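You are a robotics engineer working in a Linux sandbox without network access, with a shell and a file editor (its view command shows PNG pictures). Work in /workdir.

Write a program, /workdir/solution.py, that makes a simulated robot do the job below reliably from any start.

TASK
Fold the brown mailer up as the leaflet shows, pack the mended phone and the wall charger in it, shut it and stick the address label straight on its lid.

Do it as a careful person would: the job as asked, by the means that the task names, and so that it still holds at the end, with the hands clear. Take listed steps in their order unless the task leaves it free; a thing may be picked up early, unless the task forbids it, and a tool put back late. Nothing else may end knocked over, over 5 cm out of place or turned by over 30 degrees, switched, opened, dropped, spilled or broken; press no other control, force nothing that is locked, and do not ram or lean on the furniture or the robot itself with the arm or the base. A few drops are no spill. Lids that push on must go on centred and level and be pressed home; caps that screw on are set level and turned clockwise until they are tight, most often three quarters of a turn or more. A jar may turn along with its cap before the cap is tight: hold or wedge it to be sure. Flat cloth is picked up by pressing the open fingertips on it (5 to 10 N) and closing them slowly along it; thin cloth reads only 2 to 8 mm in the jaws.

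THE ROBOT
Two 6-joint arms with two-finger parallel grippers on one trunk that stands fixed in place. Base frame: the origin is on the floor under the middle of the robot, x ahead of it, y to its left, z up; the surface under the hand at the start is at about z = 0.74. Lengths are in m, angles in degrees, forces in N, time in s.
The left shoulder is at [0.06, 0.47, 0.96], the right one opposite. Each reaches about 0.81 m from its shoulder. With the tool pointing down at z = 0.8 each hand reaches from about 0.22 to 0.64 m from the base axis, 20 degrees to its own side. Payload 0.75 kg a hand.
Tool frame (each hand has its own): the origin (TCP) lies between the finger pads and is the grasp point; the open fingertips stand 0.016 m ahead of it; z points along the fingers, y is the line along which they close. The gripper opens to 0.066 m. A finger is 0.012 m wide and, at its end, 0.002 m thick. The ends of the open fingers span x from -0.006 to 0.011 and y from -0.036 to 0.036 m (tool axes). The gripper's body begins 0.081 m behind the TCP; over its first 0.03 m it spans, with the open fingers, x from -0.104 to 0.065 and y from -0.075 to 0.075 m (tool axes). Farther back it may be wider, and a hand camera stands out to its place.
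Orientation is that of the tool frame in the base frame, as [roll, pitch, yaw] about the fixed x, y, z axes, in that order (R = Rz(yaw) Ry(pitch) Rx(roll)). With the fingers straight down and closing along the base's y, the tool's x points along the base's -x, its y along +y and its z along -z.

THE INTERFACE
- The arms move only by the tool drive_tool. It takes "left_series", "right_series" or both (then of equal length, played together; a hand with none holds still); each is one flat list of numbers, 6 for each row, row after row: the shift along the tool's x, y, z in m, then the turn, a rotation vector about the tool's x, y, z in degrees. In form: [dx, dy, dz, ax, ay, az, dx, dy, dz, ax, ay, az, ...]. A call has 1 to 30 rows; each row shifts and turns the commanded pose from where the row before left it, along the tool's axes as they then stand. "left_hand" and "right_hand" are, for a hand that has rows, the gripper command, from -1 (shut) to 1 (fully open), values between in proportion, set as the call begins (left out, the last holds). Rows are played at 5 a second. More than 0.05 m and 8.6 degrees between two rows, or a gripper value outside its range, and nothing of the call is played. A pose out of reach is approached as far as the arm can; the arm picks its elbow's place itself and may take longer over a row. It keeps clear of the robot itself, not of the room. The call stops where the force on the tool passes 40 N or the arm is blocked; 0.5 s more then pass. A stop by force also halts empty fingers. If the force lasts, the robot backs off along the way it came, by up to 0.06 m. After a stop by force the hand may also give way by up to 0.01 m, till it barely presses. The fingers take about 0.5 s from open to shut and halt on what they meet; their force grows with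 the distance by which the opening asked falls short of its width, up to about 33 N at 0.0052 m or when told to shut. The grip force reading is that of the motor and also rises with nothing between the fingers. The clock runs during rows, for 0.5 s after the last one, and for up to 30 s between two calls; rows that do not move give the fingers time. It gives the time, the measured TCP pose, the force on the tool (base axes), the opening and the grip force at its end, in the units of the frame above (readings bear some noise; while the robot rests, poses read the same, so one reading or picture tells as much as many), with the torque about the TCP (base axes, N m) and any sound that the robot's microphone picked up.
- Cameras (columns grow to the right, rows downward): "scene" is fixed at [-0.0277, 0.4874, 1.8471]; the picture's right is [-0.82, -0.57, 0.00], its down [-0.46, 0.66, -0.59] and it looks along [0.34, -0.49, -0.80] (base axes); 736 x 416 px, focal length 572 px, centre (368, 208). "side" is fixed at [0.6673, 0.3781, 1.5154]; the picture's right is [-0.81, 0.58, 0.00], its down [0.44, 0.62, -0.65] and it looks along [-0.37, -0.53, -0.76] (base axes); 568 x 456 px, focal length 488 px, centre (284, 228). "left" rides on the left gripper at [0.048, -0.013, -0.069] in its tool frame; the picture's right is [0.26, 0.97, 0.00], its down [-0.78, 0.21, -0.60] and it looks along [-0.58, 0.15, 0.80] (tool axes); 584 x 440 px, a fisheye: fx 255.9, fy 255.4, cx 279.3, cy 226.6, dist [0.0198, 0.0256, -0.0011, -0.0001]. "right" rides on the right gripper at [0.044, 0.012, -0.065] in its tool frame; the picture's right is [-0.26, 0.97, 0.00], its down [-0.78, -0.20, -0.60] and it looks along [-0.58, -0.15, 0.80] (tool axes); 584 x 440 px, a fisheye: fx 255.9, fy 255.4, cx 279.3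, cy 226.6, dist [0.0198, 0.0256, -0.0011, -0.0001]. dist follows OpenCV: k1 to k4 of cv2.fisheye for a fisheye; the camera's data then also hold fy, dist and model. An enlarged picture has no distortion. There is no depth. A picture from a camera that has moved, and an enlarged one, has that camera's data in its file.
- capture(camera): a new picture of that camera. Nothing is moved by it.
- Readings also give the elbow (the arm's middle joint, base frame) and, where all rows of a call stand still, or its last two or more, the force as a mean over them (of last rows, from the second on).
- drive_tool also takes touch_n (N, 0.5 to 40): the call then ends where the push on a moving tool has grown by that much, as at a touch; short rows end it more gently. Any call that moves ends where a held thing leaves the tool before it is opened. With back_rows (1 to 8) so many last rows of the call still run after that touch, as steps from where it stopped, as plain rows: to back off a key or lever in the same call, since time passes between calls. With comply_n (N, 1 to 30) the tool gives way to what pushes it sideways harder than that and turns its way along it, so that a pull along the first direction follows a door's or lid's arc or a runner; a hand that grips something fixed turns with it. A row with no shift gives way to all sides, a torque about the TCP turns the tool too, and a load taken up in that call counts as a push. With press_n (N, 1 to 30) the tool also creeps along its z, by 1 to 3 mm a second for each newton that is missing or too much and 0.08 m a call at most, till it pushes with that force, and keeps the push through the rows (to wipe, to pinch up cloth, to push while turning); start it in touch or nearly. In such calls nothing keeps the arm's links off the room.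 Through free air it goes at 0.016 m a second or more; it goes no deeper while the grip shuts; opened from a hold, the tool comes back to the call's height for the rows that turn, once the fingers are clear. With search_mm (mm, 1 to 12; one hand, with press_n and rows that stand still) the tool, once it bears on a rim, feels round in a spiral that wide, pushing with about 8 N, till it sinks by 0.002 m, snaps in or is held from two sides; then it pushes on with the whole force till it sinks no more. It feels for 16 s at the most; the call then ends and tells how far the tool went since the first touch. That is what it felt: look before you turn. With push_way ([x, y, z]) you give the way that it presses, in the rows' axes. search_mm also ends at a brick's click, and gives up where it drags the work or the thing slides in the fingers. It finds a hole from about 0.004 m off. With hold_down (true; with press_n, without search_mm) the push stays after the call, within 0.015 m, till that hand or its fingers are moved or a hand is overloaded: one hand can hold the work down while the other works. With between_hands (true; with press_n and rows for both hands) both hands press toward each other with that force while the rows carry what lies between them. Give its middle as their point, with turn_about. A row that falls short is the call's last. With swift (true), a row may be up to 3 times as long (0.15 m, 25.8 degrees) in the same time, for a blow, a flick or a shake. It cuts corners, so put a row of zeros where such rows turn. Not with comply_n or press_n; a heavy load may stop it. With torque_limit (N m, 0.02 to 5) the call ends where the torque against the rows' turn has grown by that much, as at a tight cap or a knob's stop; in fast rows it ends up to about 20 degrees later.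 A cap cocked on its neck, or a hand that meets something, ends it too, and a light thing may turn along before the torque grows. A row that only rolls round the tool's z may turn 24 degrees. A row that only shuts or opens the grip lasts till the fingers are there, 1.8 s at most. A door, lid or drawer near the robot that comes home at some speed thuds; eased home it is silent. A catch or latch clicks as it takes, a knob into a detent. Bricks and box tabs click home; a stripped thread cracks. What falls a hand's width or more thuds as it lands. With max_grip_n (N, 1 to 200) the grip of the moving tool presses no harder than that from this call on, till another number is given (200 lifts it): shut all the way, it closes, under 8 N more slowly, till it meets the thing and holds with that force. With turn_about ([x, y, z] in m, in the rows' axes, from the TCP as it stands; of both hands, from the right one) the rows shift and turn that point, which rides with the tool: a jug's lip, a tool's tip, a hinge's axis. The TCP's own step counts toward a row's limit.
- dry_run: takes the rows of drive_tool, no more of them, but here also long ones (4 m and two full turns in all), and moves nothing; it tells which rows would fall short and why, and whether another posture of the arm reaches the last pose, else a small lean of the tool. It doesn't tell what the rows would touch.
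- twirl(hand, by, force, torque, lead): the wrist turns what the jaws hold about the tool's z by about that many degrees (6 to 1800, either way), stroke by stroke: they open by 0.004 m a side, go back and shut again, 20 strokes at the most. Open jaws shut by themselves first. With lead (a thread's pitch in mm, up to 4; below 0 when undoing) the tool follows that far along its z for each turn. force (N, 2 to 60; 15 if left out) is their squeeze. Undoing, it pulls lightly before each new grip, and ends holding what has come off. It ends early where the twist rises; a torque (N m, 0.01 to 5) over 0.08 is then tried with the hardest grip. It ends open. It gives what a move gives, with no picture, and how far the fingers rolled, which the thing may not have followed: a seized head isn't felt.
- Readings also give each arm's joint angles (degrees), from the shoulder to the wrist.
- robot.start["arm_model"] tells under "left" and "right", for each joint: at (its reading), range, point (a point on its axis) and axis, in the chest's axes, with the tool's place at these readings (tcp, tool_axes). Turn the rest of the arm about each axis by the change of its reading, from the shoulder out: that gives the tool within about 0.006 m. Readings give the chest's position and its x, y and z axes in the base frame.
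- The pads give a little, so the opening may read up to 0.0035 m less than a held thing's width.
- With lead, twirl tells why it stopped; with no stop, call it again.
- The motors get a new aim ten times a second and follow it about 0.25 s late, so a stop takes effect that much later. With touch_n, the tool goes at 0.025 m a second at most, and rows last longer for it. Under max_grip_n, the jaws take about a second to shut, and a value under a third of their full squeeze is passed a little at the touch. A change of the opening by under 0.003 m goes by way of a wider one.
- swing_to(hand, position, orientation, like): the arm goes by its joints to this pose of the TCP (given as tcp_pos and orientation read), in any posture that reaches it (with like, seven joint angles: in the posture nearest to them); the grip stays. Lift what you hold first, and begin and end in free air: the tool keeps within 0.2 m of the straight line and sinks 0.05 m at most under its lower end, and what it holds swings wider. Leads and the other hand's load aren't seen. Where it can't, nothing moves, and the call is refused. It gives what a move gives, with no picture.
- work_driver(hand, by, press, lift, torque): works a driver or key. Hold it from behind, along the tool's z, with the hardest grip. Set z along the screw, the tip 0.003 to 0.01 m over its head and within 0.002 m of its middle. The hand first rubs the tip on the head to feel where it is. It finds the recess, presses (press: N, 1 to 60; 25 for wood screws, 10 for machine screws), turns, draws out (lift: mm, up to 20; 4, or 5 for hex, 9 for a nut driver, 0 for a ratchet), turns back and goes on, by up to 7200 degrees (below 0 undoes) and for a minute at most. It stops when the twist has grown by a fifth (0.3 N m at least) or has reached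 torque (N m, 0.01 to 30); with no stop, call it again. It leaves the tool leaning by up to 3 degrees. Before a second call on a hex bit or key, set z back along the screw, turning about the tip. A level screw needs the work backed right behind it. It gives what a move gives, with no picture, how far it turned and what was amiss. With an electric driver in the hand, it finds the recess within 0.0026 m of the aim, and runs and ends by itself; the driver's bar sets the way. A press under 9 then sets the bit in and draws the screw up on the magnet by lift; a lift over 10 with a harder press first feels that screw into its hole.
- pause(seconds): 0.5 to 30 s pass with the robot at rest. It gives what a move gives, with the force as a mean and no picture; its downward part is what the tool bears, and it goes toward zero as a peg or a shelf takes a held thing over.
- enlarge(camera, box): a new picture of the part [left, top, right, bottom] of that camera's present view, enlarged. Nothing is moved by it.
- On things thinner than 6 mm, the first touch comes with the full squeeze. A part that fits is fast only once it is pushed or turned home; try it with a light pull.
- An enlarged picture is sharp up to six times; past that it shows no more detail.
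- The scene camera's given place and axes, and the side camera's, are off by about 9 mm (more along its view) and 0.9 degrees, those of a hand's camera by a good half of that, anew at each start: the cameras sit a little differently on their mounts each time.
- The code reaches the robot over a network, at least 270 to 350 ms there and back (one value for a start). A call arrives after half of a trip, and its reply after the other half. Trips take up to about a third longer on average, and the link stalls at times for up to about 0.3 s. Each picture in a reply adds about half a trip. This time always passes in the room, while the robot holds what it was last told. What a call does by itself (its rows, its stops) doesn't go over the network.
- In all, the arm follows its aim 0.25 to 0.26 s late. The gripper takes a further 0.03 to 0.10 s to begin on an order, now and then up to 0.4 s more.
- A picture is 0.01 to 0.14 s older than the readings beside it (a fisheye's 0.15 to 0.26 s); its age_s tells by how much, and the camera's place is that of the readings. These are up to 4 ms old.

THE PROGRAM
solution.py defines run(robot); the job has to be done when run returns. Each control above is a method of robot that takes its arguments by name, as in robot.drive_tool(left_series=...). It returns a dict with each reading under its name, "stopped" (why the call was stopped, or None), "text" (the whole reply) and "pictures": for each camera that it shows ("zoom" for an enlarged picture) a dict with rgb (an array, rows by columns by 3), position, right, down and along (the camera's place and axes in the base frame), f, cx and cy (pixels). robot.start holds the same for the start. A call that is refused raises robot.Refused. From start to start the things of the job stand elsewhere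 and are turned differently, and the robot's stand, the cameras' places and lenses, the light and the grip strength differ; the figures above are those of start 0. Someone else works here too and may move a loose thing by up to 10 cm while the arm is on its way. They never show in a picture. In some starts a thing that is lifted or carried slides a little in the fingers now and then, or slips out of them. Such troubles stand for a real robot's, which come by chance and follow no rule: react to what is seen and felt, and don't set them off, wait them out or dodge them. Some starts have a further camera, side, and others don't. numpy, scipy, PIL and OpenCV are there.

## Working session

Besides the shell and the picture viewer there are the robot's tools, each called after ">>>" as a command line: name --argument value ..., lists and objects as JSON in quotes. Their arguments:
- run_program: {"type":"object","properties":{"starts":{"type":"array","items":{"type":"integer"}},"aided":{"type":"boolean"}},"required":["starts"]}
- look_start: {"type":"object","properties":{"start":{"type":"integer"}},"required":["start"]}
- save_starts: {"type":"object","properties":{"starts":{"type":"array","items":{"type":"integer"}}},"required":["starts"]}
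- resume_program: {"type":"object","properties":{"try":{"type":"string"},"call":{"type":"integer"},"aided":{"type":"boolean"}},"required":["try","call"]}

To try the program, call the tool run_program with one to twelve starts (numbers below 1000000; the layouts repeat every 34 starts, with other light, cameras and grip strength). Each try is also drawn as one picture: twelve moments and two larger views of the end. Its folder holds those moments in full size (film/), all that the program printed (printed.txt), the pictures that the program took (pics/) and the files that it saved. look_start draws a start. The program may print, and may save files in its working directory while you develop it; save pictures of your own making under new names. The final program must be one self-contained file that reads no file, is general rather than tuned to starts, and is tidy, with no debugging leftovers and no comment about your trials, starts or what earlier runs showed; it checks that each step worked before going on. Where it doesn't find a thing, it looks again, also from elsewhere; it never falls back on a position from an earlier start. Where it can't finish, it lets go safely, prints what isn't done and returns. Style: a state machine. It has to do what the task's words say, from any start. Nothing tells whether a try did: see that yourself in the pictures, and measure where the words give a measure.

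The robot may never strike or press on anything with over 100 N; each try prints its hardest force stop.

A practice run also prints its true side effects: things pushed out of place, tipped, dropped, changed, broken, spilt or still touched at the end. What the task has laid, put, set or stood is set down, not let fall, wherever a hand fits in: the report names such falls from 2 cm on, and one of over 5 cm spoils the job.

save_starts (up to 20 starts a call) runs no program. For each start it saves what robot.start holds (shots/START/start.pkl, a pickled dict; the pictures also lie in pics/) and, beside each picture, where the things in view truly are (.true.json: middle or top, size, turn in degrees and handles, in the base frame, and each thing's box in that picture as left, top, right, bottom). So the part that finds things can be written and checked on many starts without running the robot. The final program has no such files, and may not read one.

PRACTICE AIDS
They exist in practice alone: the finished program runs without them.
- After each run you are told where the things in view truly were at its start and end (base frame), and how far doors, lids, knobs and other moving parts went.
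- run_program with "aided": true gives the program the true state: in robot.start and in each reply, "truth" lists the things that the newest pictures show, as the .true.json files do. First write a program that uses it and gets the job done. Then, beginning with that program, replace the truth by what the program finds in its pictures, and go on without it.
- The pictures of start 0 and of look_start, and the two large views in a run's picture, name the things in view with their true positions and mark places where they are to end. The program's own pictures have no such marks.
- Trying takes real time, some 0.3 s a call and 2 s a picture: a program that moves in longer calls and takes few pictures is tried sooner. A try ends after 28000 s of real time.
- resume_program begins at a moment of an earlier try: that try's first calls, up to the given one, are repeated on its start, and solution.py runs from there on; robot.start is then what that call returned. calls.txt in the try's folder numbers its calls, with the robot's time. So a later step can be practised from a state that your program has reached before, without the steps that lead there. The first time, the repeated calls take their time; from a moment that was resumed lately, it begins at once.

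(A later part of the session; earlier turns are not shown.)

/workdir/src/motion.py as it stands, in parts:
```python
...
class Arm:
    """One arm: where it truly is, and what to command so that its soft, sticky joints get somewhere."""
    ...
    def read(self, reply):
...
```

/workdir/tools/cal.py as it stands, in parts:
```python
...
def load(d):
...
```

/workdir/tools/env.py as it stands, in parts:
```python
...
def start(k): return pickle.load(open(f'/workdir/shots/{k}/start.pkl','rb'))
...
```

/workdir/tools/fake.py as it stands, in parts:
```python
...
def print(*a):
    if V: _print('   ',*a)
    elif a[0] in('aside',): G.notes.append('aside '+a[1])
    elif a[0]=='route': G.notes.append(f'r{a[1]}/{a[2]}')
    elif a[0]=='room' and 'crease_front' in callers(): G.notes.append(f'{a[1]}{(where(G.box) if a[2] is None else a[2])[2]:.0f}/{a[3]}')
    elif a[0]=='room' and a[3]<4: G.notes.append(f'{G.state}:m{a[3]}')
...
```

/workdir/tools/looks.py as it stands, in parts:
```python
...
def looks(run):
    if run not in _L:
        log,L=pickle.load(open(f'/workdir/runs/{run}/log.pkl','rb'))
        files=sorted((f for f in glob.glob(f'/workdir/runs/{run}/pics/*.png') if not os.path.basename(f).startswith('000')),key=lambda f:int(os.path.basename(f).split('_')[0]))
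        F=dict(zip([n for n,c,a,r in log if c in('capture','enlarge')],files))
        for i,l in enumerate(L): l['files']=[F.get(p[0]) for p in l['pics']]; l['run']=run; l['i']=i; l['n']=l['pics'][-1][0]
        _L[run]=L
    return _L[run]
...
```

```bash
cd /workdir; for d in runs/090_*; do echo "=== $d"; grep "!!\|^[a-z_ ]*: \|stuck\|fetch\| end \|squared\|The " $d/out.txt | cut -c1-190 | sed "s/'L[a-z]*': [0-9]*, //g; s/'R[a-z]*': [0-9]*, //g"; done
```

```text
=== runs/090_start28
  !! [('fold_wings', 2376), ('expect', 2044)] Lwing=72 back=84
fold_wings: the left wing stands at 71 degrees
fetch charger [ 537.6 -273.6 -158.7] [-96.  -0.   0.] 16
 #1197 squared r 20,-27,55 e(0,-0,-3) g65.9/0 lid=95 tuck=84
 #1245 squared r 20,-28,54 e(1,-2,-3) g65.3/0 box(-0,8,-0) back=87
  #1343 stuck156 label [418.9 -15.1 -96.9] c0.74 due[-4.   0.5  0.   0.   0.  -1.3] err(1,1,-1,1.7) inbox[13.   0.6 60. ] 0.5 t3
The job is done.
== #1343 t1986 end {'back': 86, 'front': 91, 'lid': 97, 'Ro
=== runs/090_start29
 #887 squared r 21,-31,56 e(2,-4,-2) g65.6/0 box(0,-2,-1) Rtop=90 front=89 lid=93 tuck=87
 #932 squared r 23,-25,55 e(4,2,-3) g65.9/0 box(-2,10,2) Rinner=89 back=85 lid=97 tuck=82
  #1028 stuck118 label [422.8 -19.7 -93. ] c0.62 due[1.5 1.5 0.  0.  0.  1.3] err(-1,0,-2,-1.7) inbox[15.9  2.3 59. ] -0.5 t3
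The job is done.
== #1028 t1623 end {'front': 91, 'back': 84, 
=== runs/090_start31
  !! [('pack', 2421), ('pick', 1941)] front=86 Rwing=91 lid=-43 tuck=60
pack: the charger has been moved
 #987 squared r 24,-32,55 e(4,-5,-3) g66.0/0 box(-0,-5,-3) front=89 Lwing=92 lid=95 tuck=84
 #1037 squared r 21,-27,54 e(2,-1,-3) g65.5/0 box(0,8,1) back=90
  #1131 stuck134 label [395.8 -54.8 -89.6] c0.67 due[-5.  -0.5  0.   0.   0.  -1.3] err(2,-0,-1,1.2) inbox[13.  -0.4 60. ] 0.0 t3
The job is done.
== #1131 t1728 end {'front': 90, 'back': 90, 
=== runs/090_start32
  !! [('stand_back', 2168), ('make_room', 1736), ('move', 1847)] box(0,1,-0,t24) Lfear=-14 front=83 Rfear=-14
stand_back: the right hand cannot reach [ 0.4 -0.1  0.8]
  !! [('recover', 2650), ('park', 1411), ('travel', 1404)] box(0,0,-0,t24) 
getting clear: the right hand finds no clear way to [ 0.4 -0.3  0.9]
  !! [('recover', 2646), ('back_off', 1437), ('go', 332)] box(0,0,-0,t24) 
getting clear: the right hand cannot reach [ 0.4 -0.1  0.9]
  !! [('recover', 2646), ('back_off', 1437), ('go', 332)] box(0,0,-0,t24) 
getting clear: the right hand cannot reach [ 0.4 -0.1  0.9]
  !! [('stand_back', 2168), ('make_room', 1736), ('move', 1846)] box(0,0,-0,t24) 
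stand_back: the right hand finds no clear way to [ 0.4 -0.3  0.9]
  !! [('recover', 2646), ('back_off', 1437), ('go', 332)] box(0,0,-0,t24) 
getting clear: the right hand cannot reach [ 0.4 -0.1  0.9]
  !! [('recover', 2646), ('back_off', 1437), ('go', 332)] box(0,0,-0,t24) 
getting clear: the right hand cannot reach [ 0.4 -0.1  0.9]
  !! [('recover', 2646), ('back_off', 1437), ('go', 332)] box(0,0,-0,t24) 
getting clear: the right hand cannot reach [ 0.4 -0.1  0.9]
  !! [('stand_back', 2168), ('make_room', 1736), ('move', 1846)] box(0,0,-0,t24) 
stand_back: the right hand finds no clear way to [ 0.4 -0.3  0.9]
  !! [('recover', 2646), ('back_off', 1437), ('go', 332)] box(0,0,-0,t24) 
getting clear: the right hand cannot reach [ 0.4 -0.1  0.9]
  !! [('recover', 2646), ('back_off', 1437), ('go', 332)] box(0,0,-0,t24) 
getting clear: the right hand cannot reach [ 0.4 -0.1  0.9]
  !! [('recover', 2646), ('back_off', 1437), ('go', 332)] box(0,0,-0,t24) 
getting clear: the right hand cannot reach [ 0.4 -0.1  0.9]
  !! [('stand_back', 2168), ('make_room', 1736), ('move', 1846)] box(0,0,-0,t24) 
stand_back: the right hand finds no clear way to [ 0.4 -0.3  0.9]
  !! [('recover', 2646), ('back_off', 1437), ('go', 332)] box(0,0,-0,t24) 
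getting clear: the right hand cannot reach [ 0.4 -0.1  0.9]
  !! [('recover', 2646), ('back_off', 1437), ('go', 332)] box(0,0,-0,t24) 
getting clear: the right hand cannot reach [ 0.4 -0.1  0.9]
  !! [('recover', 2646), ('back_off', 1437), ('go', 332)] box(0,0,-0,t24) 
getting clear: the right hand cannot reach [ 0.4 -0.1  0.9]
== #443 t661 end {'back': 24, 'lid': 0, 'Lfear': -14, 'tuck': 0, 'front': 83, 'Rfear': -14, 
=== runs/090_start33
  !! [('fold_ears', 2213), ('steady', 2198), ('hold', 1874)] box(-1,9,-0) Lbear=-28 Rbear=-28 back=92 lid=1
fold_ears: stopped in row 3 (right hand): the force on the tool passed its limit at 40 N (the readings are from after the stop); the commanded pose is now the measured one
 #1018 squared r 24,-28,55 e(4,-1,-2) g65.6/0 front=89 lid=93 tuck=86
 #1066 squared r 22,-27,55 e(3,0,-2) g65.7/0 box(-0,5,1) Rinner=89 back=86 lid=96 tuck=83
  #1158 stuck131 label [391.7 -51.5 -85.1] c0.70 due[-3.   3.   0.   0.   0.   1.9] err(-2,-0,-1,-2.1) inbox[11.5  2.4 60. ] -0.2 t3
The job is done.
== #1158 t1815 end {'front': 90, 'back': 85, 
=== runs/090_start44
 #994 squared r 23,-29,55 e(4,-2,-3) g65.9/0 front=91 lid=94 tuck=85
 #1047 squared r 22,-28,55 e(2,-1,-3) g65.6/0 box(0,4,0) back=84 lid=98 tuck=81
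  #1138 stuck138 label [413.8 -22.3 -93. ] c0.69 due[1.  1.5 0.  0.  0.  1.3] err(-0,0,-2,-1.3) inbox[16.9  1.6 59. ] 0.2 t3
The job is done.
== #1138 t1788 end {'front': 91, 'back': 84, 
=== runs/090_start45
 #1006 squared r 21,-28,55 e(2,-1,-2) g66.0/0 front=89 lid=93 tuck=86
 #1062 squared r 23,-27,55 e(4,-0,-3) g65.4/0 box(-1,7,1) back=86 lid=97 tuck=82
  #1166 stuck131 label [391.3 -33.1 -86.9] c0.71 due[-0.  -1.   0.   0.   0.   1.9] err(-0,0,-2,-1.8) inbox[16.  -1.8 59. ] 0.4 t3
The job is done.
== #1166 t1732 end {'front': 89, 'back': 85, 'lid': 98, 'L
=== runs/090_start48
  !! [('fold_wings', 2376), ('expect', 2044)] Lwing=88 back=84
fold_wings: the left wing stands at 87 degrees
 #1012 squared r 21,-30,55 e(2,-3,-3) g65.9/0 box(-0,-4,-2) Lwing=89 lid=94 tuck=85
 #1065 squared r 20,-28,54 e(1,-1,-3) g65.6/0 box(0,7,2) back=86 tuck=83 front=91
  #1165 stuck129 label [401.1 -73.2 -88. ] c0.74 due[-2.5  2.5  0.   0.   0.   0.6] err(-1,1,-2,0.9) inbox[13.7  3.4 59. ] 1.0 t3
The job is done.
== #1165 t1764 end {'lid': 99, 'back': 84, 'tuck': 80, 'Lin
=== runs/090_start57
 #999 squared r 26,-29,55 e(7,-3,-3) g65.8/0 front=90 lid=94 tuck=85
 #1048 squared r 25,-28,55 e(6,-1,-3) g66.1/0 box(1,4,2) 
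  #1143 stuck140 label [389.1 -73.6 -89.9] c0.76 due[-3.  -3.   0.   0.   0.  -1.3] err(1,0,-1,2.4) inbox[15.  -2.9 60. ] 1.0 t3
The job is done.
== #1143 t1712 end {'front': 90, 'lid': 95, '
=== runs/090_start58
  !! [('stand_front', 2161), ('expect', 2044)] front=64
stand_front: the front stands at 64 degrees
fetch charger [606.8 -94.1 -88.2] [-60. -48.   0.] 16
 #1022 squared r 22,-30,54 e(3,-3,-3) g65.9/0 front=89 lid=96 tuck=83
 #1082 squared r 22,-27,54 e(3,-1,-3) g65.8/0 box(-1,7,1) back=85
  #1168 stuck135 label [394.5 -39.5 -88.3] c0.81 due[ 1.  -2.5  0.   0.   0.   1.3] err(-0,1,-2,-0.4) inbox[16.7 -2.4 59. ] 0.7 t3
The job is done.
== #1168 t1788 end {'back': 86, 'front': 90, 'lid': 97, 't
=== runs/090_start60
  !! [('fold_wings', 2376), ('expect', 2044)] box(-2,-1,0) back=83 Lwing=88
fold_wings: the left wing stands at 88 degrees
 #974 squared r 24,-31,55 e(5,-4,-3) g65.3/0 front=89 lid=95 tuck=84
 #1029 squared r 27,-32,54 e(8,-5,-3) g65.8/0 box(1,6,2) back=86 lid=97 tuck=82
  #1127 stuck137 label [404.8 -24.  -94. ] c0.71 due[ 1.  -0.5  0.   0.   0.   1.3] err(-0,1,-1,-1.1) inbox[17.   0.8 60. ] -0.1 t3
The job is done.
== #1127 t1771 end {'front': 89, 'back': 86, 'lid': 97, 't
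=== runs/090_start64
fetch phone [ 229.7 -248.2  -76.8] [108.  -0.   0.] 13
  !! [('fold_sides', 2250), ('seat_tab', 2294), ('roll_side', 2345)] box(1,-5,0) Ltop=88 Linner=92
fold_sides: left hand out of reach, approached as far as the arm can: row 1 (row 1: the arm can't take that pose from this posture; short by 0.0 m and 3.0 degrees)
  !! [('fold_wings', 2376), ('expect', 2044)] back=83 Lwing=87
fold_wings: the left wing stands at 86 degrees
 #1162 squared r 22,-29,54 e(3,-2,-3) g65.9/0 lid=93 Lwing=89 tuck=86
  #1268 stuck153 label [392.6 -89.6 -92.1] c0.65 due[-5.  -1.   0.   0.   0.  -1.3] err(2,-0,-1,2.1) inbox[13.  -1.1 60. ] 1.0 t3
The job is done.
== #1268 t1961 end {'front': 89, 'lid': 93, 'back': 90, 'L
```

```bash
cd /workdir; sed -n '1,/getting clear/p' runs/090_start32/out.txt | grep -v "push\|turned\|squeezed\|landed\|rocked" | cut -c1-200 | tail -50; echo; grep -B12 -A6 "force on the tool" runs/090_start33/out.txt | cut -c1-200 | head -34
```

```text
  #99 look10 b0.98 mv(20,2,19)
route 17 -3
  #149 look15 b0.97 front>23/0.9
route 11 -2
  #157 look16 b0.97 front>23/0.9
== #157 t255 stand_front
  #160 find17 phone [ 328.5 -195.8  -58.7] c0.75 err(3,1,-8,-0.1)
aside phone [ 0.3 -0.2  0. ] 0.043134804802577684 0.016
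  #163 find18 phone [ 330.9 -196.1  -58.7] c0.82 err(1,-1,-8,-0.1)
== #177 t287 stand_front
room right [325.  -0. -45.] 6
drag 1 [('l', array([-58.,  20.]), 0), ('r', array([115.,  20.]), 0)] 16
  #195 look21 b0.97 mv(-10,9,-13)
 #232 front l -54,31,1 e(-1,1,-1) g0.0/17 r 26,-12,28 e(1,1,5) g0.0/17 box(1,5,3) Lfear=-20 front=144 Rfear=-20
  #242 look26 b0.95 mv(2,5,3) front>80/0.8
== #242 t380 stand_front
== #242 t380 crease_back
room right [312.5  40.  -70. ] 16
drag 1 [('l', array([-58., 160.]), 0), ('r', array([115.,  20.]), 0)] 16
  #252 look28 b0.95 Rfear>-6
  #260 look29 b0.95 mv(16,6,7)
  #266 look30 b0.95 mv(11,4,4)
  #272 look31 b0.91 mv(8,3,3)
room right None 14
  #291 look34 b0.98 mv(-2,-7,0) Lfear>-7
room right None 16
 #297 tipped l -21,96,2 e(-1,1,-0) g0.0/17 r 14,13,128 e(-1,-5,-2) g2.3/23 box(-1,-0,0,t67) back=66 Lfear=-7 front=26 Rfear=-7
  #306 look35 b0.92 back>27/0.9
  #314 look36 b0.95 floor>26 front>69/0.9
== #314 t471 stand_front
room right [350. -40. -45.] 16
drag 1 [('l', array([-58.,  20.]), 0), ('r', array([115.,  20.]), 0)] 15
  #332 look39 b0.87 mv(-4,6,-4) Lfear>-7
  #351 find42 charger [ 440.5 -241.  -180. ] c0.77 err(-10,1,-9,0.2)
aside charger [  0.3  -0.1 -30. ] 0.042544543157413385 0.009767318144440651
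  #355 find43 charger [ 441.  -241.9 -179.4] c0.69 err(-10,0,-9,-0.4)
== #370 t559 stand_front
room right None 13
 #390 front l -54,31,1 e(-0,1,-1) g0.0/17 r 26,-14,26 e(1,-1,3) g0.2/14 box(0,2,1) Lfear=-31 front=148 Rfear=-31
  #400 look46 b0.95 floor>24 front>85/0.9 Lfear>-14 Rfear>-14
== #400 t600 stand_front
== #400 t600 stand_back
room right [ 262.5  140.  -105. ] 14
drag 1 [('l', array([-58.,  20.]), 0), ('r', array([58., 20.]), 0)] 0
route 18 0
  !! [('stand_back', 2168), ('make_room', 1736), ('move', 1847)] box(0,1,-0,t24) Lfear=-14 front=83 Rfear=-14
stand_back: the right hand cannot reach [ 0.4 -0.1  0.8]
route 159 -12
  !! [('recover', 2650), ('park', 1411), ('travel', 1404)] box(0,0,-0,t24) 
getting clear: the right hand finds no clear way to [ 0.4 -0.3  0.9]

room right [ 300. -160.  -90.] 16
drag 1 [('l', array([-115.,   20.]), 0), ('r', array([115., -25.]), 0)] 16
  #330 look35 b0.89 mv(1,15,8) BAD{'Rfear': (-17, -34)}
  #337 look36 b0.89 BAD{'Rfear': (-16, -32)}
  #344 look37 b0.95 mv(-2,-3,-2) floor>23
 #360 F10 a157 in2 r 9,6,24 e(-1,-3,2) g0.0/26 box(2,2,0) Lbear=-58 Lfear=-18 Rbear=-58 front=76 back=157 lid=-7 Rfear=-19
  #369 look39 b0.92 front>76/0.9 Lbear>-28 Rbear>-29
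  #372 look40 b0.93 back>92/0.9
== #372 t539 fold_ears
  #375 look41 b0.93 Lfear>-18/0.8 Lbear>-28/0.9 Rfear>-19/0.8 Rbear>-29/0.8
room right [ 337.5 -160.   -90. ] 16
drag 1 [('l', array([-135.,   -5.]), 0), ('r', array([185.,  25.]), 0)] 15
  #387 STOP stopped in row 3 (right hand): the force on the tool passed its limit at 40 N (the reading
  !! [('fold_ears', 2213), ('steady', 2198), ('hold', 1874)] box(-1,9,-0) Lbear=-28 Rbear=-28 back=92 lid=1
fold_ears: stopped in row 3 (right hand): the force on the tool passed its limit at 40 N (the readings are from after the stop); the commanded pose is now the measured one
  #397 look44 b0.94 mv(-4,9,-0)
== #402 t582 fold_ears
  #405 look46 b0.92 Lfear>-18/0.9 Lbear>-29/0.9 Rfear>-19/0.8 Rbear>-29/0.8
room right [ 362.5 -120.   -90. ] 16
drag 1 [('l', array([-135.,   -5.]), 0), ('r', array([185.,  25.]), 0)] 15
  #422 look49 b0.88 mv(1,-4,0)
```

```bash
cd /workdir; sed -n '/ fold_sides$/,/ fold_wings$/p' runs/090_start64/out.txt | cut -c1-170 | tail -52; echo; sed -n '/ fold_wings$/,/ fold_tuck$/p' runs/090_start28/out.txt | cut -c1-170 | head -30
```

```text
  #738 look88 b0.80 front>90/0.9
room left [ 337.5 -120.   -90. ] 16
 #759 lowered l -179,-14,43 e(-2,1,-2) g0.0/26 r 45,-51,31 e(0,1,-0) g2.0/32 box(2,1,-2) Louter=21 Ltop=14 front=89 Linner=13
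 #761 up l -91,-14,100 e(2,-2,0) g0.0/26 r 45,-51,31 e(0,1,-0) g2.0/33 box(2,1,-2) Lfear=89 Louter=85 Ltop=9 Linner=6
  #765 look92 b0.72 BAD{'Lfear': (78, 89)}
 #771 roll l -95,-3,63 e(-3,5,1) g44.9/0 Louter=90 Ltop=73 Linner=10
 #772 roll l -95,-2,58 e(-3,6,-1) g44.9/0 Ltop=93
 #774 roll l -72,-4,52 e(-1,4,2) g48.7/0 Ltop=96 Linner=7
 #777 roll l -76,-5,12 e(-1,3,1) g34.2/1 Ltop=98 Linner=57
 #778 closed l -86,-7,13 e(-1,1,-4) g8.3/24 box(-2,-0,1,t1) Ltop=70 Linner=110
 #779 down l -87,-7,12 e(-1,1,0) g8.3/24 box(-2,-0,1) 
 #780 eased l -87,-8,12 e(-1,0,-0) g9.0/4 box(-2,-0,1) Ltop=79 Linner=101
 #782 open l -86,-8,13 e(1,-1,1) g30.2/0 box(-3,-0,1) 
  #787 look93 b0.65 Louter>90/0.7
  #793 SOUND click
 #794 rim l -78,-8,59 e(1,0,-2) g0.1/25 Ltop=93 Linner=86
  #801 look94 b0.70 Louter>90/0.8
room left None 16
 #809 roll l -77,-5,54 e(3,3,4) g36.1/0 
 #811 roll l -78,-10,6 e(-3,-2,-5) g32.0/0 
 #812 closed l -85,-7,16 e(1,1,-1) g8.5/23 
 #813 down l -85,-7,16 e(1,1,4) g8.5/22 
  !! [('fold_sides', 2250), ('seat_tab', 2294), ('roll_side', 2345)] box(1,-5,0) Ltop=88 Linner=92
fold_sides: left hand out of reach, approached as far as the arm can: row 1 (row 1: the arm can't take that pose from this posture; short by 0.0 m and 3.0 degrees)
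  #827 look96 b0.66 Rwing>-6
  #833 look97 b0.74 Rwing>1
== #833 t1277 fold_sides
room right None 16
room left None 16
 #850 rim l -80,-8,60 e(-1,0,-1) g0.0/25 Linner=89
  #857 look100 b0.72 Louter>89/0.8
room left None 16
 #865 roll l -77,-8,49 e(3,-0,-1) g35.9/0 
 #867 roll l -75,-9,10 e(-0,-1,-1) g31.9/0 
 #868 closed l -87,-9,10 e(-1,-1,-7) g8.3/23 box(-3,-2,1,t1) Linner=92
 #869 down l -87,-11,7 e(-2,-3,-5) g8.3/23 box(-3,-2,1) 
 #870 eased l -87,-11,7 e(-2,-3,-5) g8.4/19 box(-3,-2,1) 
 #872 open l -89,-12,3 e(-2,-1,-4) g30.2/0 box(-3,-2,1) 
  #877 look102 b0.63 Louter>90/0.7
 #884 rim l -81,-8,60 e(-1,-0,-1) g0.0/23 
  #891 look103 b0.72 Louter>89/0.8
room left None 16
 #901 roll l -79,-8,50 e(1,0,0) g36.1/0 
 #903 roll l -78,-9,7 e(-3,-1,-4) g31.7/0 
 #904 closed l -85,-9,11 e(0,-1,-6) g8.5/24 box(-1,-2,0,t1) 
 #905 down l -86,-10,10 e(-0,-2,-2) g8.5/24 box(-1,-2,1) 
 #906 eased l -85,-9,10 e(0,-1,-2) g8.5/18 box(-1,-2,0) 
 #908 open l -87,-10,7 e(-1,-1,-2) g29.6/0 box(-1,-2,0) 
  #913 look105 b0.63 Louter>90/0.7
 #919 rim l -80,-8,60 e(-0,0,-1) g0.0/26 
  #926 look106 b0.72 Louter>89/0.8
== #926 t1445 fold_wings

== #904 t1332 fold_wings
  #908 look102 b0.80 lid>-3/0.8
  #912 look103 b0.78 Lwing>0/0.8
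room left None 15
 #916 20 F1.5 l -117,33,103 e(-1,-2,1) g0.4/25 Lwing=27
 #917 45 F1.4 l -111,17,100 e(-2,-1,1) g0.4/26 Lwing=48
 #918 70 F1.3 l -95,5,98 e(-1,-3,0) g0.4/26 Lwing=65
 #919 100 F1.5 l -77,17,104 e(-2,-1,-1) g0.4/26 Lwing=87
 #921 130 F1.9 l -57,32,108 e(2,-6,-1) g0.4/26 box(1,2,-2) Lwing=109 lid=-16
 #924 160 F2.8 l -45,47,108 e(2,-5,1) g0.4/26 box(2,2,-2) Lwing=125 lid=-27
 #925 176 F2.7 l -43,58,108 e(1,-1,3) g0.4/26 box(2,2,-2) Lwing=128 lid=-38
  #930 look104 b0.75 lid>-17 Lwing>71/0.6
  !! [('fold_wings', 2376), ('expect', 2044)] Lwing=72 back=84
fold_wings: the left wing stands at 71 degrees
== #946 t1390 fold_wings
  #950 look107 b0.78 lid>-19/0.8
  #954 look108 b0.78 Lwing>74/0.8
room right None 16
room left None 16
 #970 100 F1.4 l -72,48,114 e(2,-4,1) g0.0/26 Lwing=104 lid=-18
 #971 130 F1.3 l -60,60,110 e(1,-1,-0) g0.0/26 Lwing=132 lid=-24
 #972 160 F1.2 l -54,71,104 e(-1,1,-1) g0.0/25 Lwing=156 lid=-28
 #973 186 F1.2 l -48,78,100 e(0,-0,1) g0.0/26 Lwing=172 lid=-30
  #978 look111 b0.76 Lwing>92/0.8
  #982 look112 b0.75 Rwing>0/0.6
room left [412.5 -60.  -90. ] 16
  #990 look113 b0.80 mv(-5,-4,2)
  #998 look114 b0.75 front>89/0.7
room right [ 400.  -40. -100.] 16
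 #1018 20 F1.5 r 116,51,104 e(-2,-1,-1) g0.0/26 Lwing=92 back=91 Rwing=14 lid=-17
```

```bash
cd /workdir; export OMP_NUM_THREADS=1; grep -c " rim " runs/090_*/out.txt | tr '\n' ' '; grep -c SOUND runs/090_*/out.txt | tr '\n' ' '; grep -h SOUND runs/090_*/out.txt | awk '{$1="";print}' | sort | uniq -c; python3 - <<'E'
import pickle
log,L=pickle.load(open('/workdir/runs/090_start64/log.pkl','rb'))
print([x for x in log if x[0]==793][0][3])
log,L=pickle.load(open('/workdir/runs/090_start33/log.pkl','rb'))
for x in log:
    if 380<=x[0]<=388 and 'right_force' in x[3]: print(x[0],x[1],{k:len(v)//6 for k,v in x[2].items() if 'series' in k},x[3]['right_tcp_pos'],x[3]['right_force'],x[3]['right_joint angles'],x[3]['left_force'])
E
```

```text
runs/090_start28/out.txt:6 runs/090_start29/out.txt:6 runs/090_start31/out.txt:6 runs/090_start32/out.txt:0 runs/090_start33/out.txt:6 runs/090_start44/out.txt:6 runs/090_start45/out.txt:6 runs/090_start48/out.txt:6 runs/090_start57/out.txt:6 runs/090_start58/out.txt:6 runs/090_start60/out.txt:6 runs/090_start64/out.txt:7 runs/090_start28/out.txt:2 runs/090_start29/out.txt:2 runs/090_start31/out.txt:2 runs/090_start32/out.txt:0 runs/090_start33/out.txt:2 runs/090_start44/out.txt:2 runs/090_start45/out.txt:2 runs/090_start48/out.txt:2 runs/090_start57/out.txt:2 runs/090_start58/out.txt:2 runs/090_start60/out.txt:2 runs/090_start64/out.txt:2      22  SOUND click
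{'stopped': None, 't': 1205.5, 'left_tcp_pos': [0.3247, -0.0481, 0.8183], 'left_orientation': [167.2, 1.8, 91.5], 'left_force': [0.8, -0.7, 4.1], 'left_torque': [0.11, 0.07, -0.04], 'left_finger_gap': 0.0001, 'left_finger_force': 25.2, 'left_joint angles': [66.8, 51.4, 0.0, 55.6, -12.2, 67.1, -17.4], 'left_elbow': [0.165, 0.2181, 1.0999], 'right_tcp_pos': [0.2899, -0.1737, 0.7873], 'right_orientation': [-178.3, -25.7, 85.8], 'right_force': [-0.2, -0.9, 9.8], 'right_torque': [0.09, 0.07, -0.02], 'right_finger_gap': 0.0019, 'right_finger_force': 33.0, 'right_joint angles': [42.4, 19.2, 0.0, 129.6, 56.2, 22.6, 85.1], 'right_elbow': [0.1761, -0.3654, 1.2239], "left joints allow a turn about the tool's z of": [150.0, -190.0], 'chest position': [-0.0002, -0.0001, 0.96], 'chest axes': [[1.0, 0.0, 0.0001], [0.0, 1.0, -0.0001], [-0.0001, 0.0001, 1.0]], 'heard': 'click'}
380 drive_tool {'right_series': 11} [0.3093, -0.3509, 0.7747] [2.0, -0.7, 3.3] [14.7, 11.3, 0.0, 148.0, 68.1, 16.2, -51.9] [0.8, 0.0, 2.5]
384 drive_tool {'left_series': 5, 'right_series': 5} [0.3085, -0.3509, 0.7577] [-7.7, -2.2, 15.2] [14.7, 15.7, 0.0, 148.1, 83.8, 15.2, -68.4] [-3.3, 5.7, 2.7]
385 drive_tool {'left_series': 2, 'right_series': 2} [0.3089, -0.3507, 0.7576] [-7.9, -1.2, 21.5] [14.5, 15.8, 0.0, 148.1, 85.2, 15.4, -70.7] [-3.6, 7.4, 9.2]
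386 drive_tool {'left_series': 1, 'right_series': 1} [0.309, -0.3508, 0.7575] [-14.0, -3.0, 22.0] [14.4, 15.9, 0.0, 148.1, 84.7, 15.5, -70.2] [-3.4, 3.0, 8.7]
387 drive_tool {'left_series': 4, 'right_series': 4} [0.3158, -0.3485, 0.7597] [1.5, 1.0, 2.1] [14.2, 16.0, 0.0, 146.5, 79.2, 16.3, -64.6] [6.3, -6.1, -0.4]
388 swing_to {} [0.3153, -0.3488, 0.7594] [1.3, 1.3, 2.0] [14.2, 16.0, 0.0, 146.6, 79.2, 16.2, -64.6] [-1.0, 2.9, -0.5]
```

```bash
cd /workdir; export OMP_NUM_THREADS=1; python3 - <<'E'
exec(open('/workdir/tools/looks.py').read())
log,L=pickle.load(open('/workdir/runs/090_start32/log.pkl','rb'))
for x in log:
    if 400<=x[0]<=420 and 'right_force' in x[3]: print(x[0],x[1],{k:len(v)//6 for k,v in x[2].items() if 'series' in k},x[3]['right_tcp_pos'],x[3]['right_orientation'],x[3]['right_force'],x[3]['right_joint angles'],x[3]['left_tcp_pos'])
a=Arm('right',start(32)); print(np.degrees(a.chain.limits).T, len(L))
E
python3 /tmp/v2.py 3 090_start32:49; cat src/room.py
```

```text
401 drive_tool {'left_series': 11} [0.3687, -0.2675, 0.9507] [143.3, -17.5, 175.4] [5.3, 2.0, -2.2] [12.9, 6.9, 0.0, 112.6, 43.0, 70.7, 4.7] [0.3204, 0.0283, 0.7881]
406 drive_tool {'right_series': 21} [0.4137, -0.0663, 0.7889] [162.3, -16.7, -137.0] [2.5, 1.5, 2.3] [42.3, 64.3, 0.0, 38.3, 17.5, 94.1, 0.6] [0.3213, 0.0271, 0.7878]
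411 drive_tool {'left_series': 1} [0.4135, -0.0666, 0.788] [162.4, -16.8, -137.0] [0.9, -0.3, 2.1] [42.4, 64.3, 0.0, 38.4, 17.5, 94.1, 0.6] [0.3206, 0.027, 0.7882]
412 drive_tool {'left_series': 2} [0.4133, -0.0666, 0.7877] [162.4, -16.8, -136.9] [0.6, 1.1, 2.1] [42.4, 64.4, 0.0, 38.4, 17.5, 94.1, 0.6] [0.3205, 0.0265, 0.7884]
413 drive_tool {'left_series': 2} [0.4132, -0.0666, 0.7875] [162.4, -16.9, -136.9] [0.4, -0.7, 1.9] [42.4, 64.4, 0.0, 38.4, 17.5, 94.1, 0.6] [0.3202, 0.0531, 0.8436]
414 drive_tool {'right_series': 1} [0.4122, -0.0658, 0.7892] [162.0, -16.9, -136.8] [13.2, 12.0, -3.8] [42.4, 64.3, 0.0, 38.4, 17.8, 94.3, 0.6] [0.3204, 0.0541, 0.843]
415 drive_tool {'right_series': 2} [0.4122, -0.0654, 0.7913] [161.9, -16.8, -136.8] [-9.7, -8.8, 1.2] [42.4, 64.1, 0.0, 38.3, 17.9, 94.4, 0.6] [0.3203, 0.0542, 0.8432]
416 drive_tool {'right_series': 2} [0.4299, -0.0684, 0.8444] [162.1, -16.6, -137.5] [-10.4, -8.7, -0.5] [41.0, 66.3, 0.0, 23.7, 18.2, 106.4, 3.8] [0.3203, 0.0543, 0.8434]
[[-175. -104.    2. -175. -105. -175.]
 [ 175.   70.  178.  175.  126.  175.]] 50

# ---------------------------------------------------------------- the room on the table

SIZES = {'phone': np.array([0.112, 0.049, 0.016]), 'charger': np.array([0.086, 0.035, 0.018]),
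         'label': np.array([0.052, 0.074, 0.075]), 'feeder': np.array([0.12, 0.118, 0.075])}
CELL = 0.004
MAP_X, MAP_Y, MAP_Z = np.arange(0.06, 0.9, CELL), np.arange(-0.64, 0.64, CELL), np.arange(CELL / 2, 0.32, CELL)


def signed_distance(solid):
    outer, inner = (cv2.distanceTransform(np.uint8(cells), cv2.DIST_L2, cv2.DIST_MASK_PRECISE) for cells in (~solid, solid))
    return (outer - inner + solid - np.float32(0.5)).clip(-12, 12) * np.float32(CELL)


def distance_field(heights):
    """How far each place over the map is from what stands there, up to a few centimetres."""
    level = np.dstack([signed_distance(heights > z) for z in MAP_Z])
    field = level.copy()
    for k in range(1, 12):
        np.minimum(field[..., k:], np.hypot(level[..., :-k].clip(0), np.float32((k - 0.5) * CELL)), out=field[..., k:])
    return field


def within(T, distance):
    """The map's cells round a pose."""
    return np.hypot(MAP_X[:, None] - T[0, 3], MAP_Y - T[1, 3]) < distance


def look_up(field, X):
    first = MAP_X[0], MAP_Y[0], TABLE + MAP_Z[0]
    return field[tuple(np.int16(np.rint((X[..., i] - float(first[i])) / CELL)).clip(0, n - 1) for i, n in enumerate(field.shape))]


def block_distance(T, size, X):
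    """How far points are from a block that stands on the table at pose T."""
    d = np.abs(apply(inv(T), X) - size * UP / 2) - size / 2
    return np.linalg.norm(d.clip(0), axis=-1) + d.max(-1).clip(max=0)


def open_cells(table, heights):
    """The table without what is both tall and broad."""
    return table & ~ndimage.binary_opening(heights > 0.07, iterations=7)


class Room:
    """The table's outline, the heights of what stands on it for good, and the loose things."""

    def __init__(self, table, heights, things):
        self.table, self.things = signed_distance(~table), {}
        for name, T in things.items():
            self.note(name, T)
        cells = grid(MAP_X, MAP_Y, [TABLE])
        loose = np.min([block_distance(T, SIZES[name], cells) for name, T in self.things.items()], axis=0) < 0.018
        heights = ndimage.grey_opening(np.where(loose.reshape(table.shape), 0, heights), 2)
        self.field, self.open = distance_field(heights), open_cells(table, heights)

    def note(self, name, T):
        """Keep the place of a loose thing; the feeder stands under its label."""
        T = self.things[name] = on_table(*where(T))
        if name == 'label':
            self.things['feeder'] = T @ pose([0, 0.045, 0])
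        return T

    def around(self, name, distance):
        """The cells near a loose thing's last place at which it may be now."""
        return within(self.things[name], distance) & (self.open | (name == 'label'))

    def support(self, X):
        """How far points are from the table's edge, on its inner side."""
        return look_up(self.table, X)

    def clearance(self, X, but=()):
        d = look_up(self.field, X)
        for name, T in self.things.items():
            if name not in but:
                near = (np.abs(X[..., 0] - T[0, 3]) < 0.12) & (np.abs(X[..., 1] - T[1, 3]) < 0.12)
                d[near] = np.minimum(d[near], block_distance(T, SIZES[name], X[near]))
        return d


def carried(frames, X):
    """The points X as each of many frames carries them."""
    return np.float32(X) @ np.float32(frames[:, :3, :3]).transpose(0, 2, 1) + np.float32(frames[:, None, :3, 3])


def frames_at(places):
    frames = np.tile(pose([0, 0, TABLE]), (len(places), 1, 1))
    frames[:, :2, 3], frames[:, :3, :3] = places[:, :2], Rotation.from_euler('z', places[:, 2:], degrees=True).as_matrix()
    return frames
```

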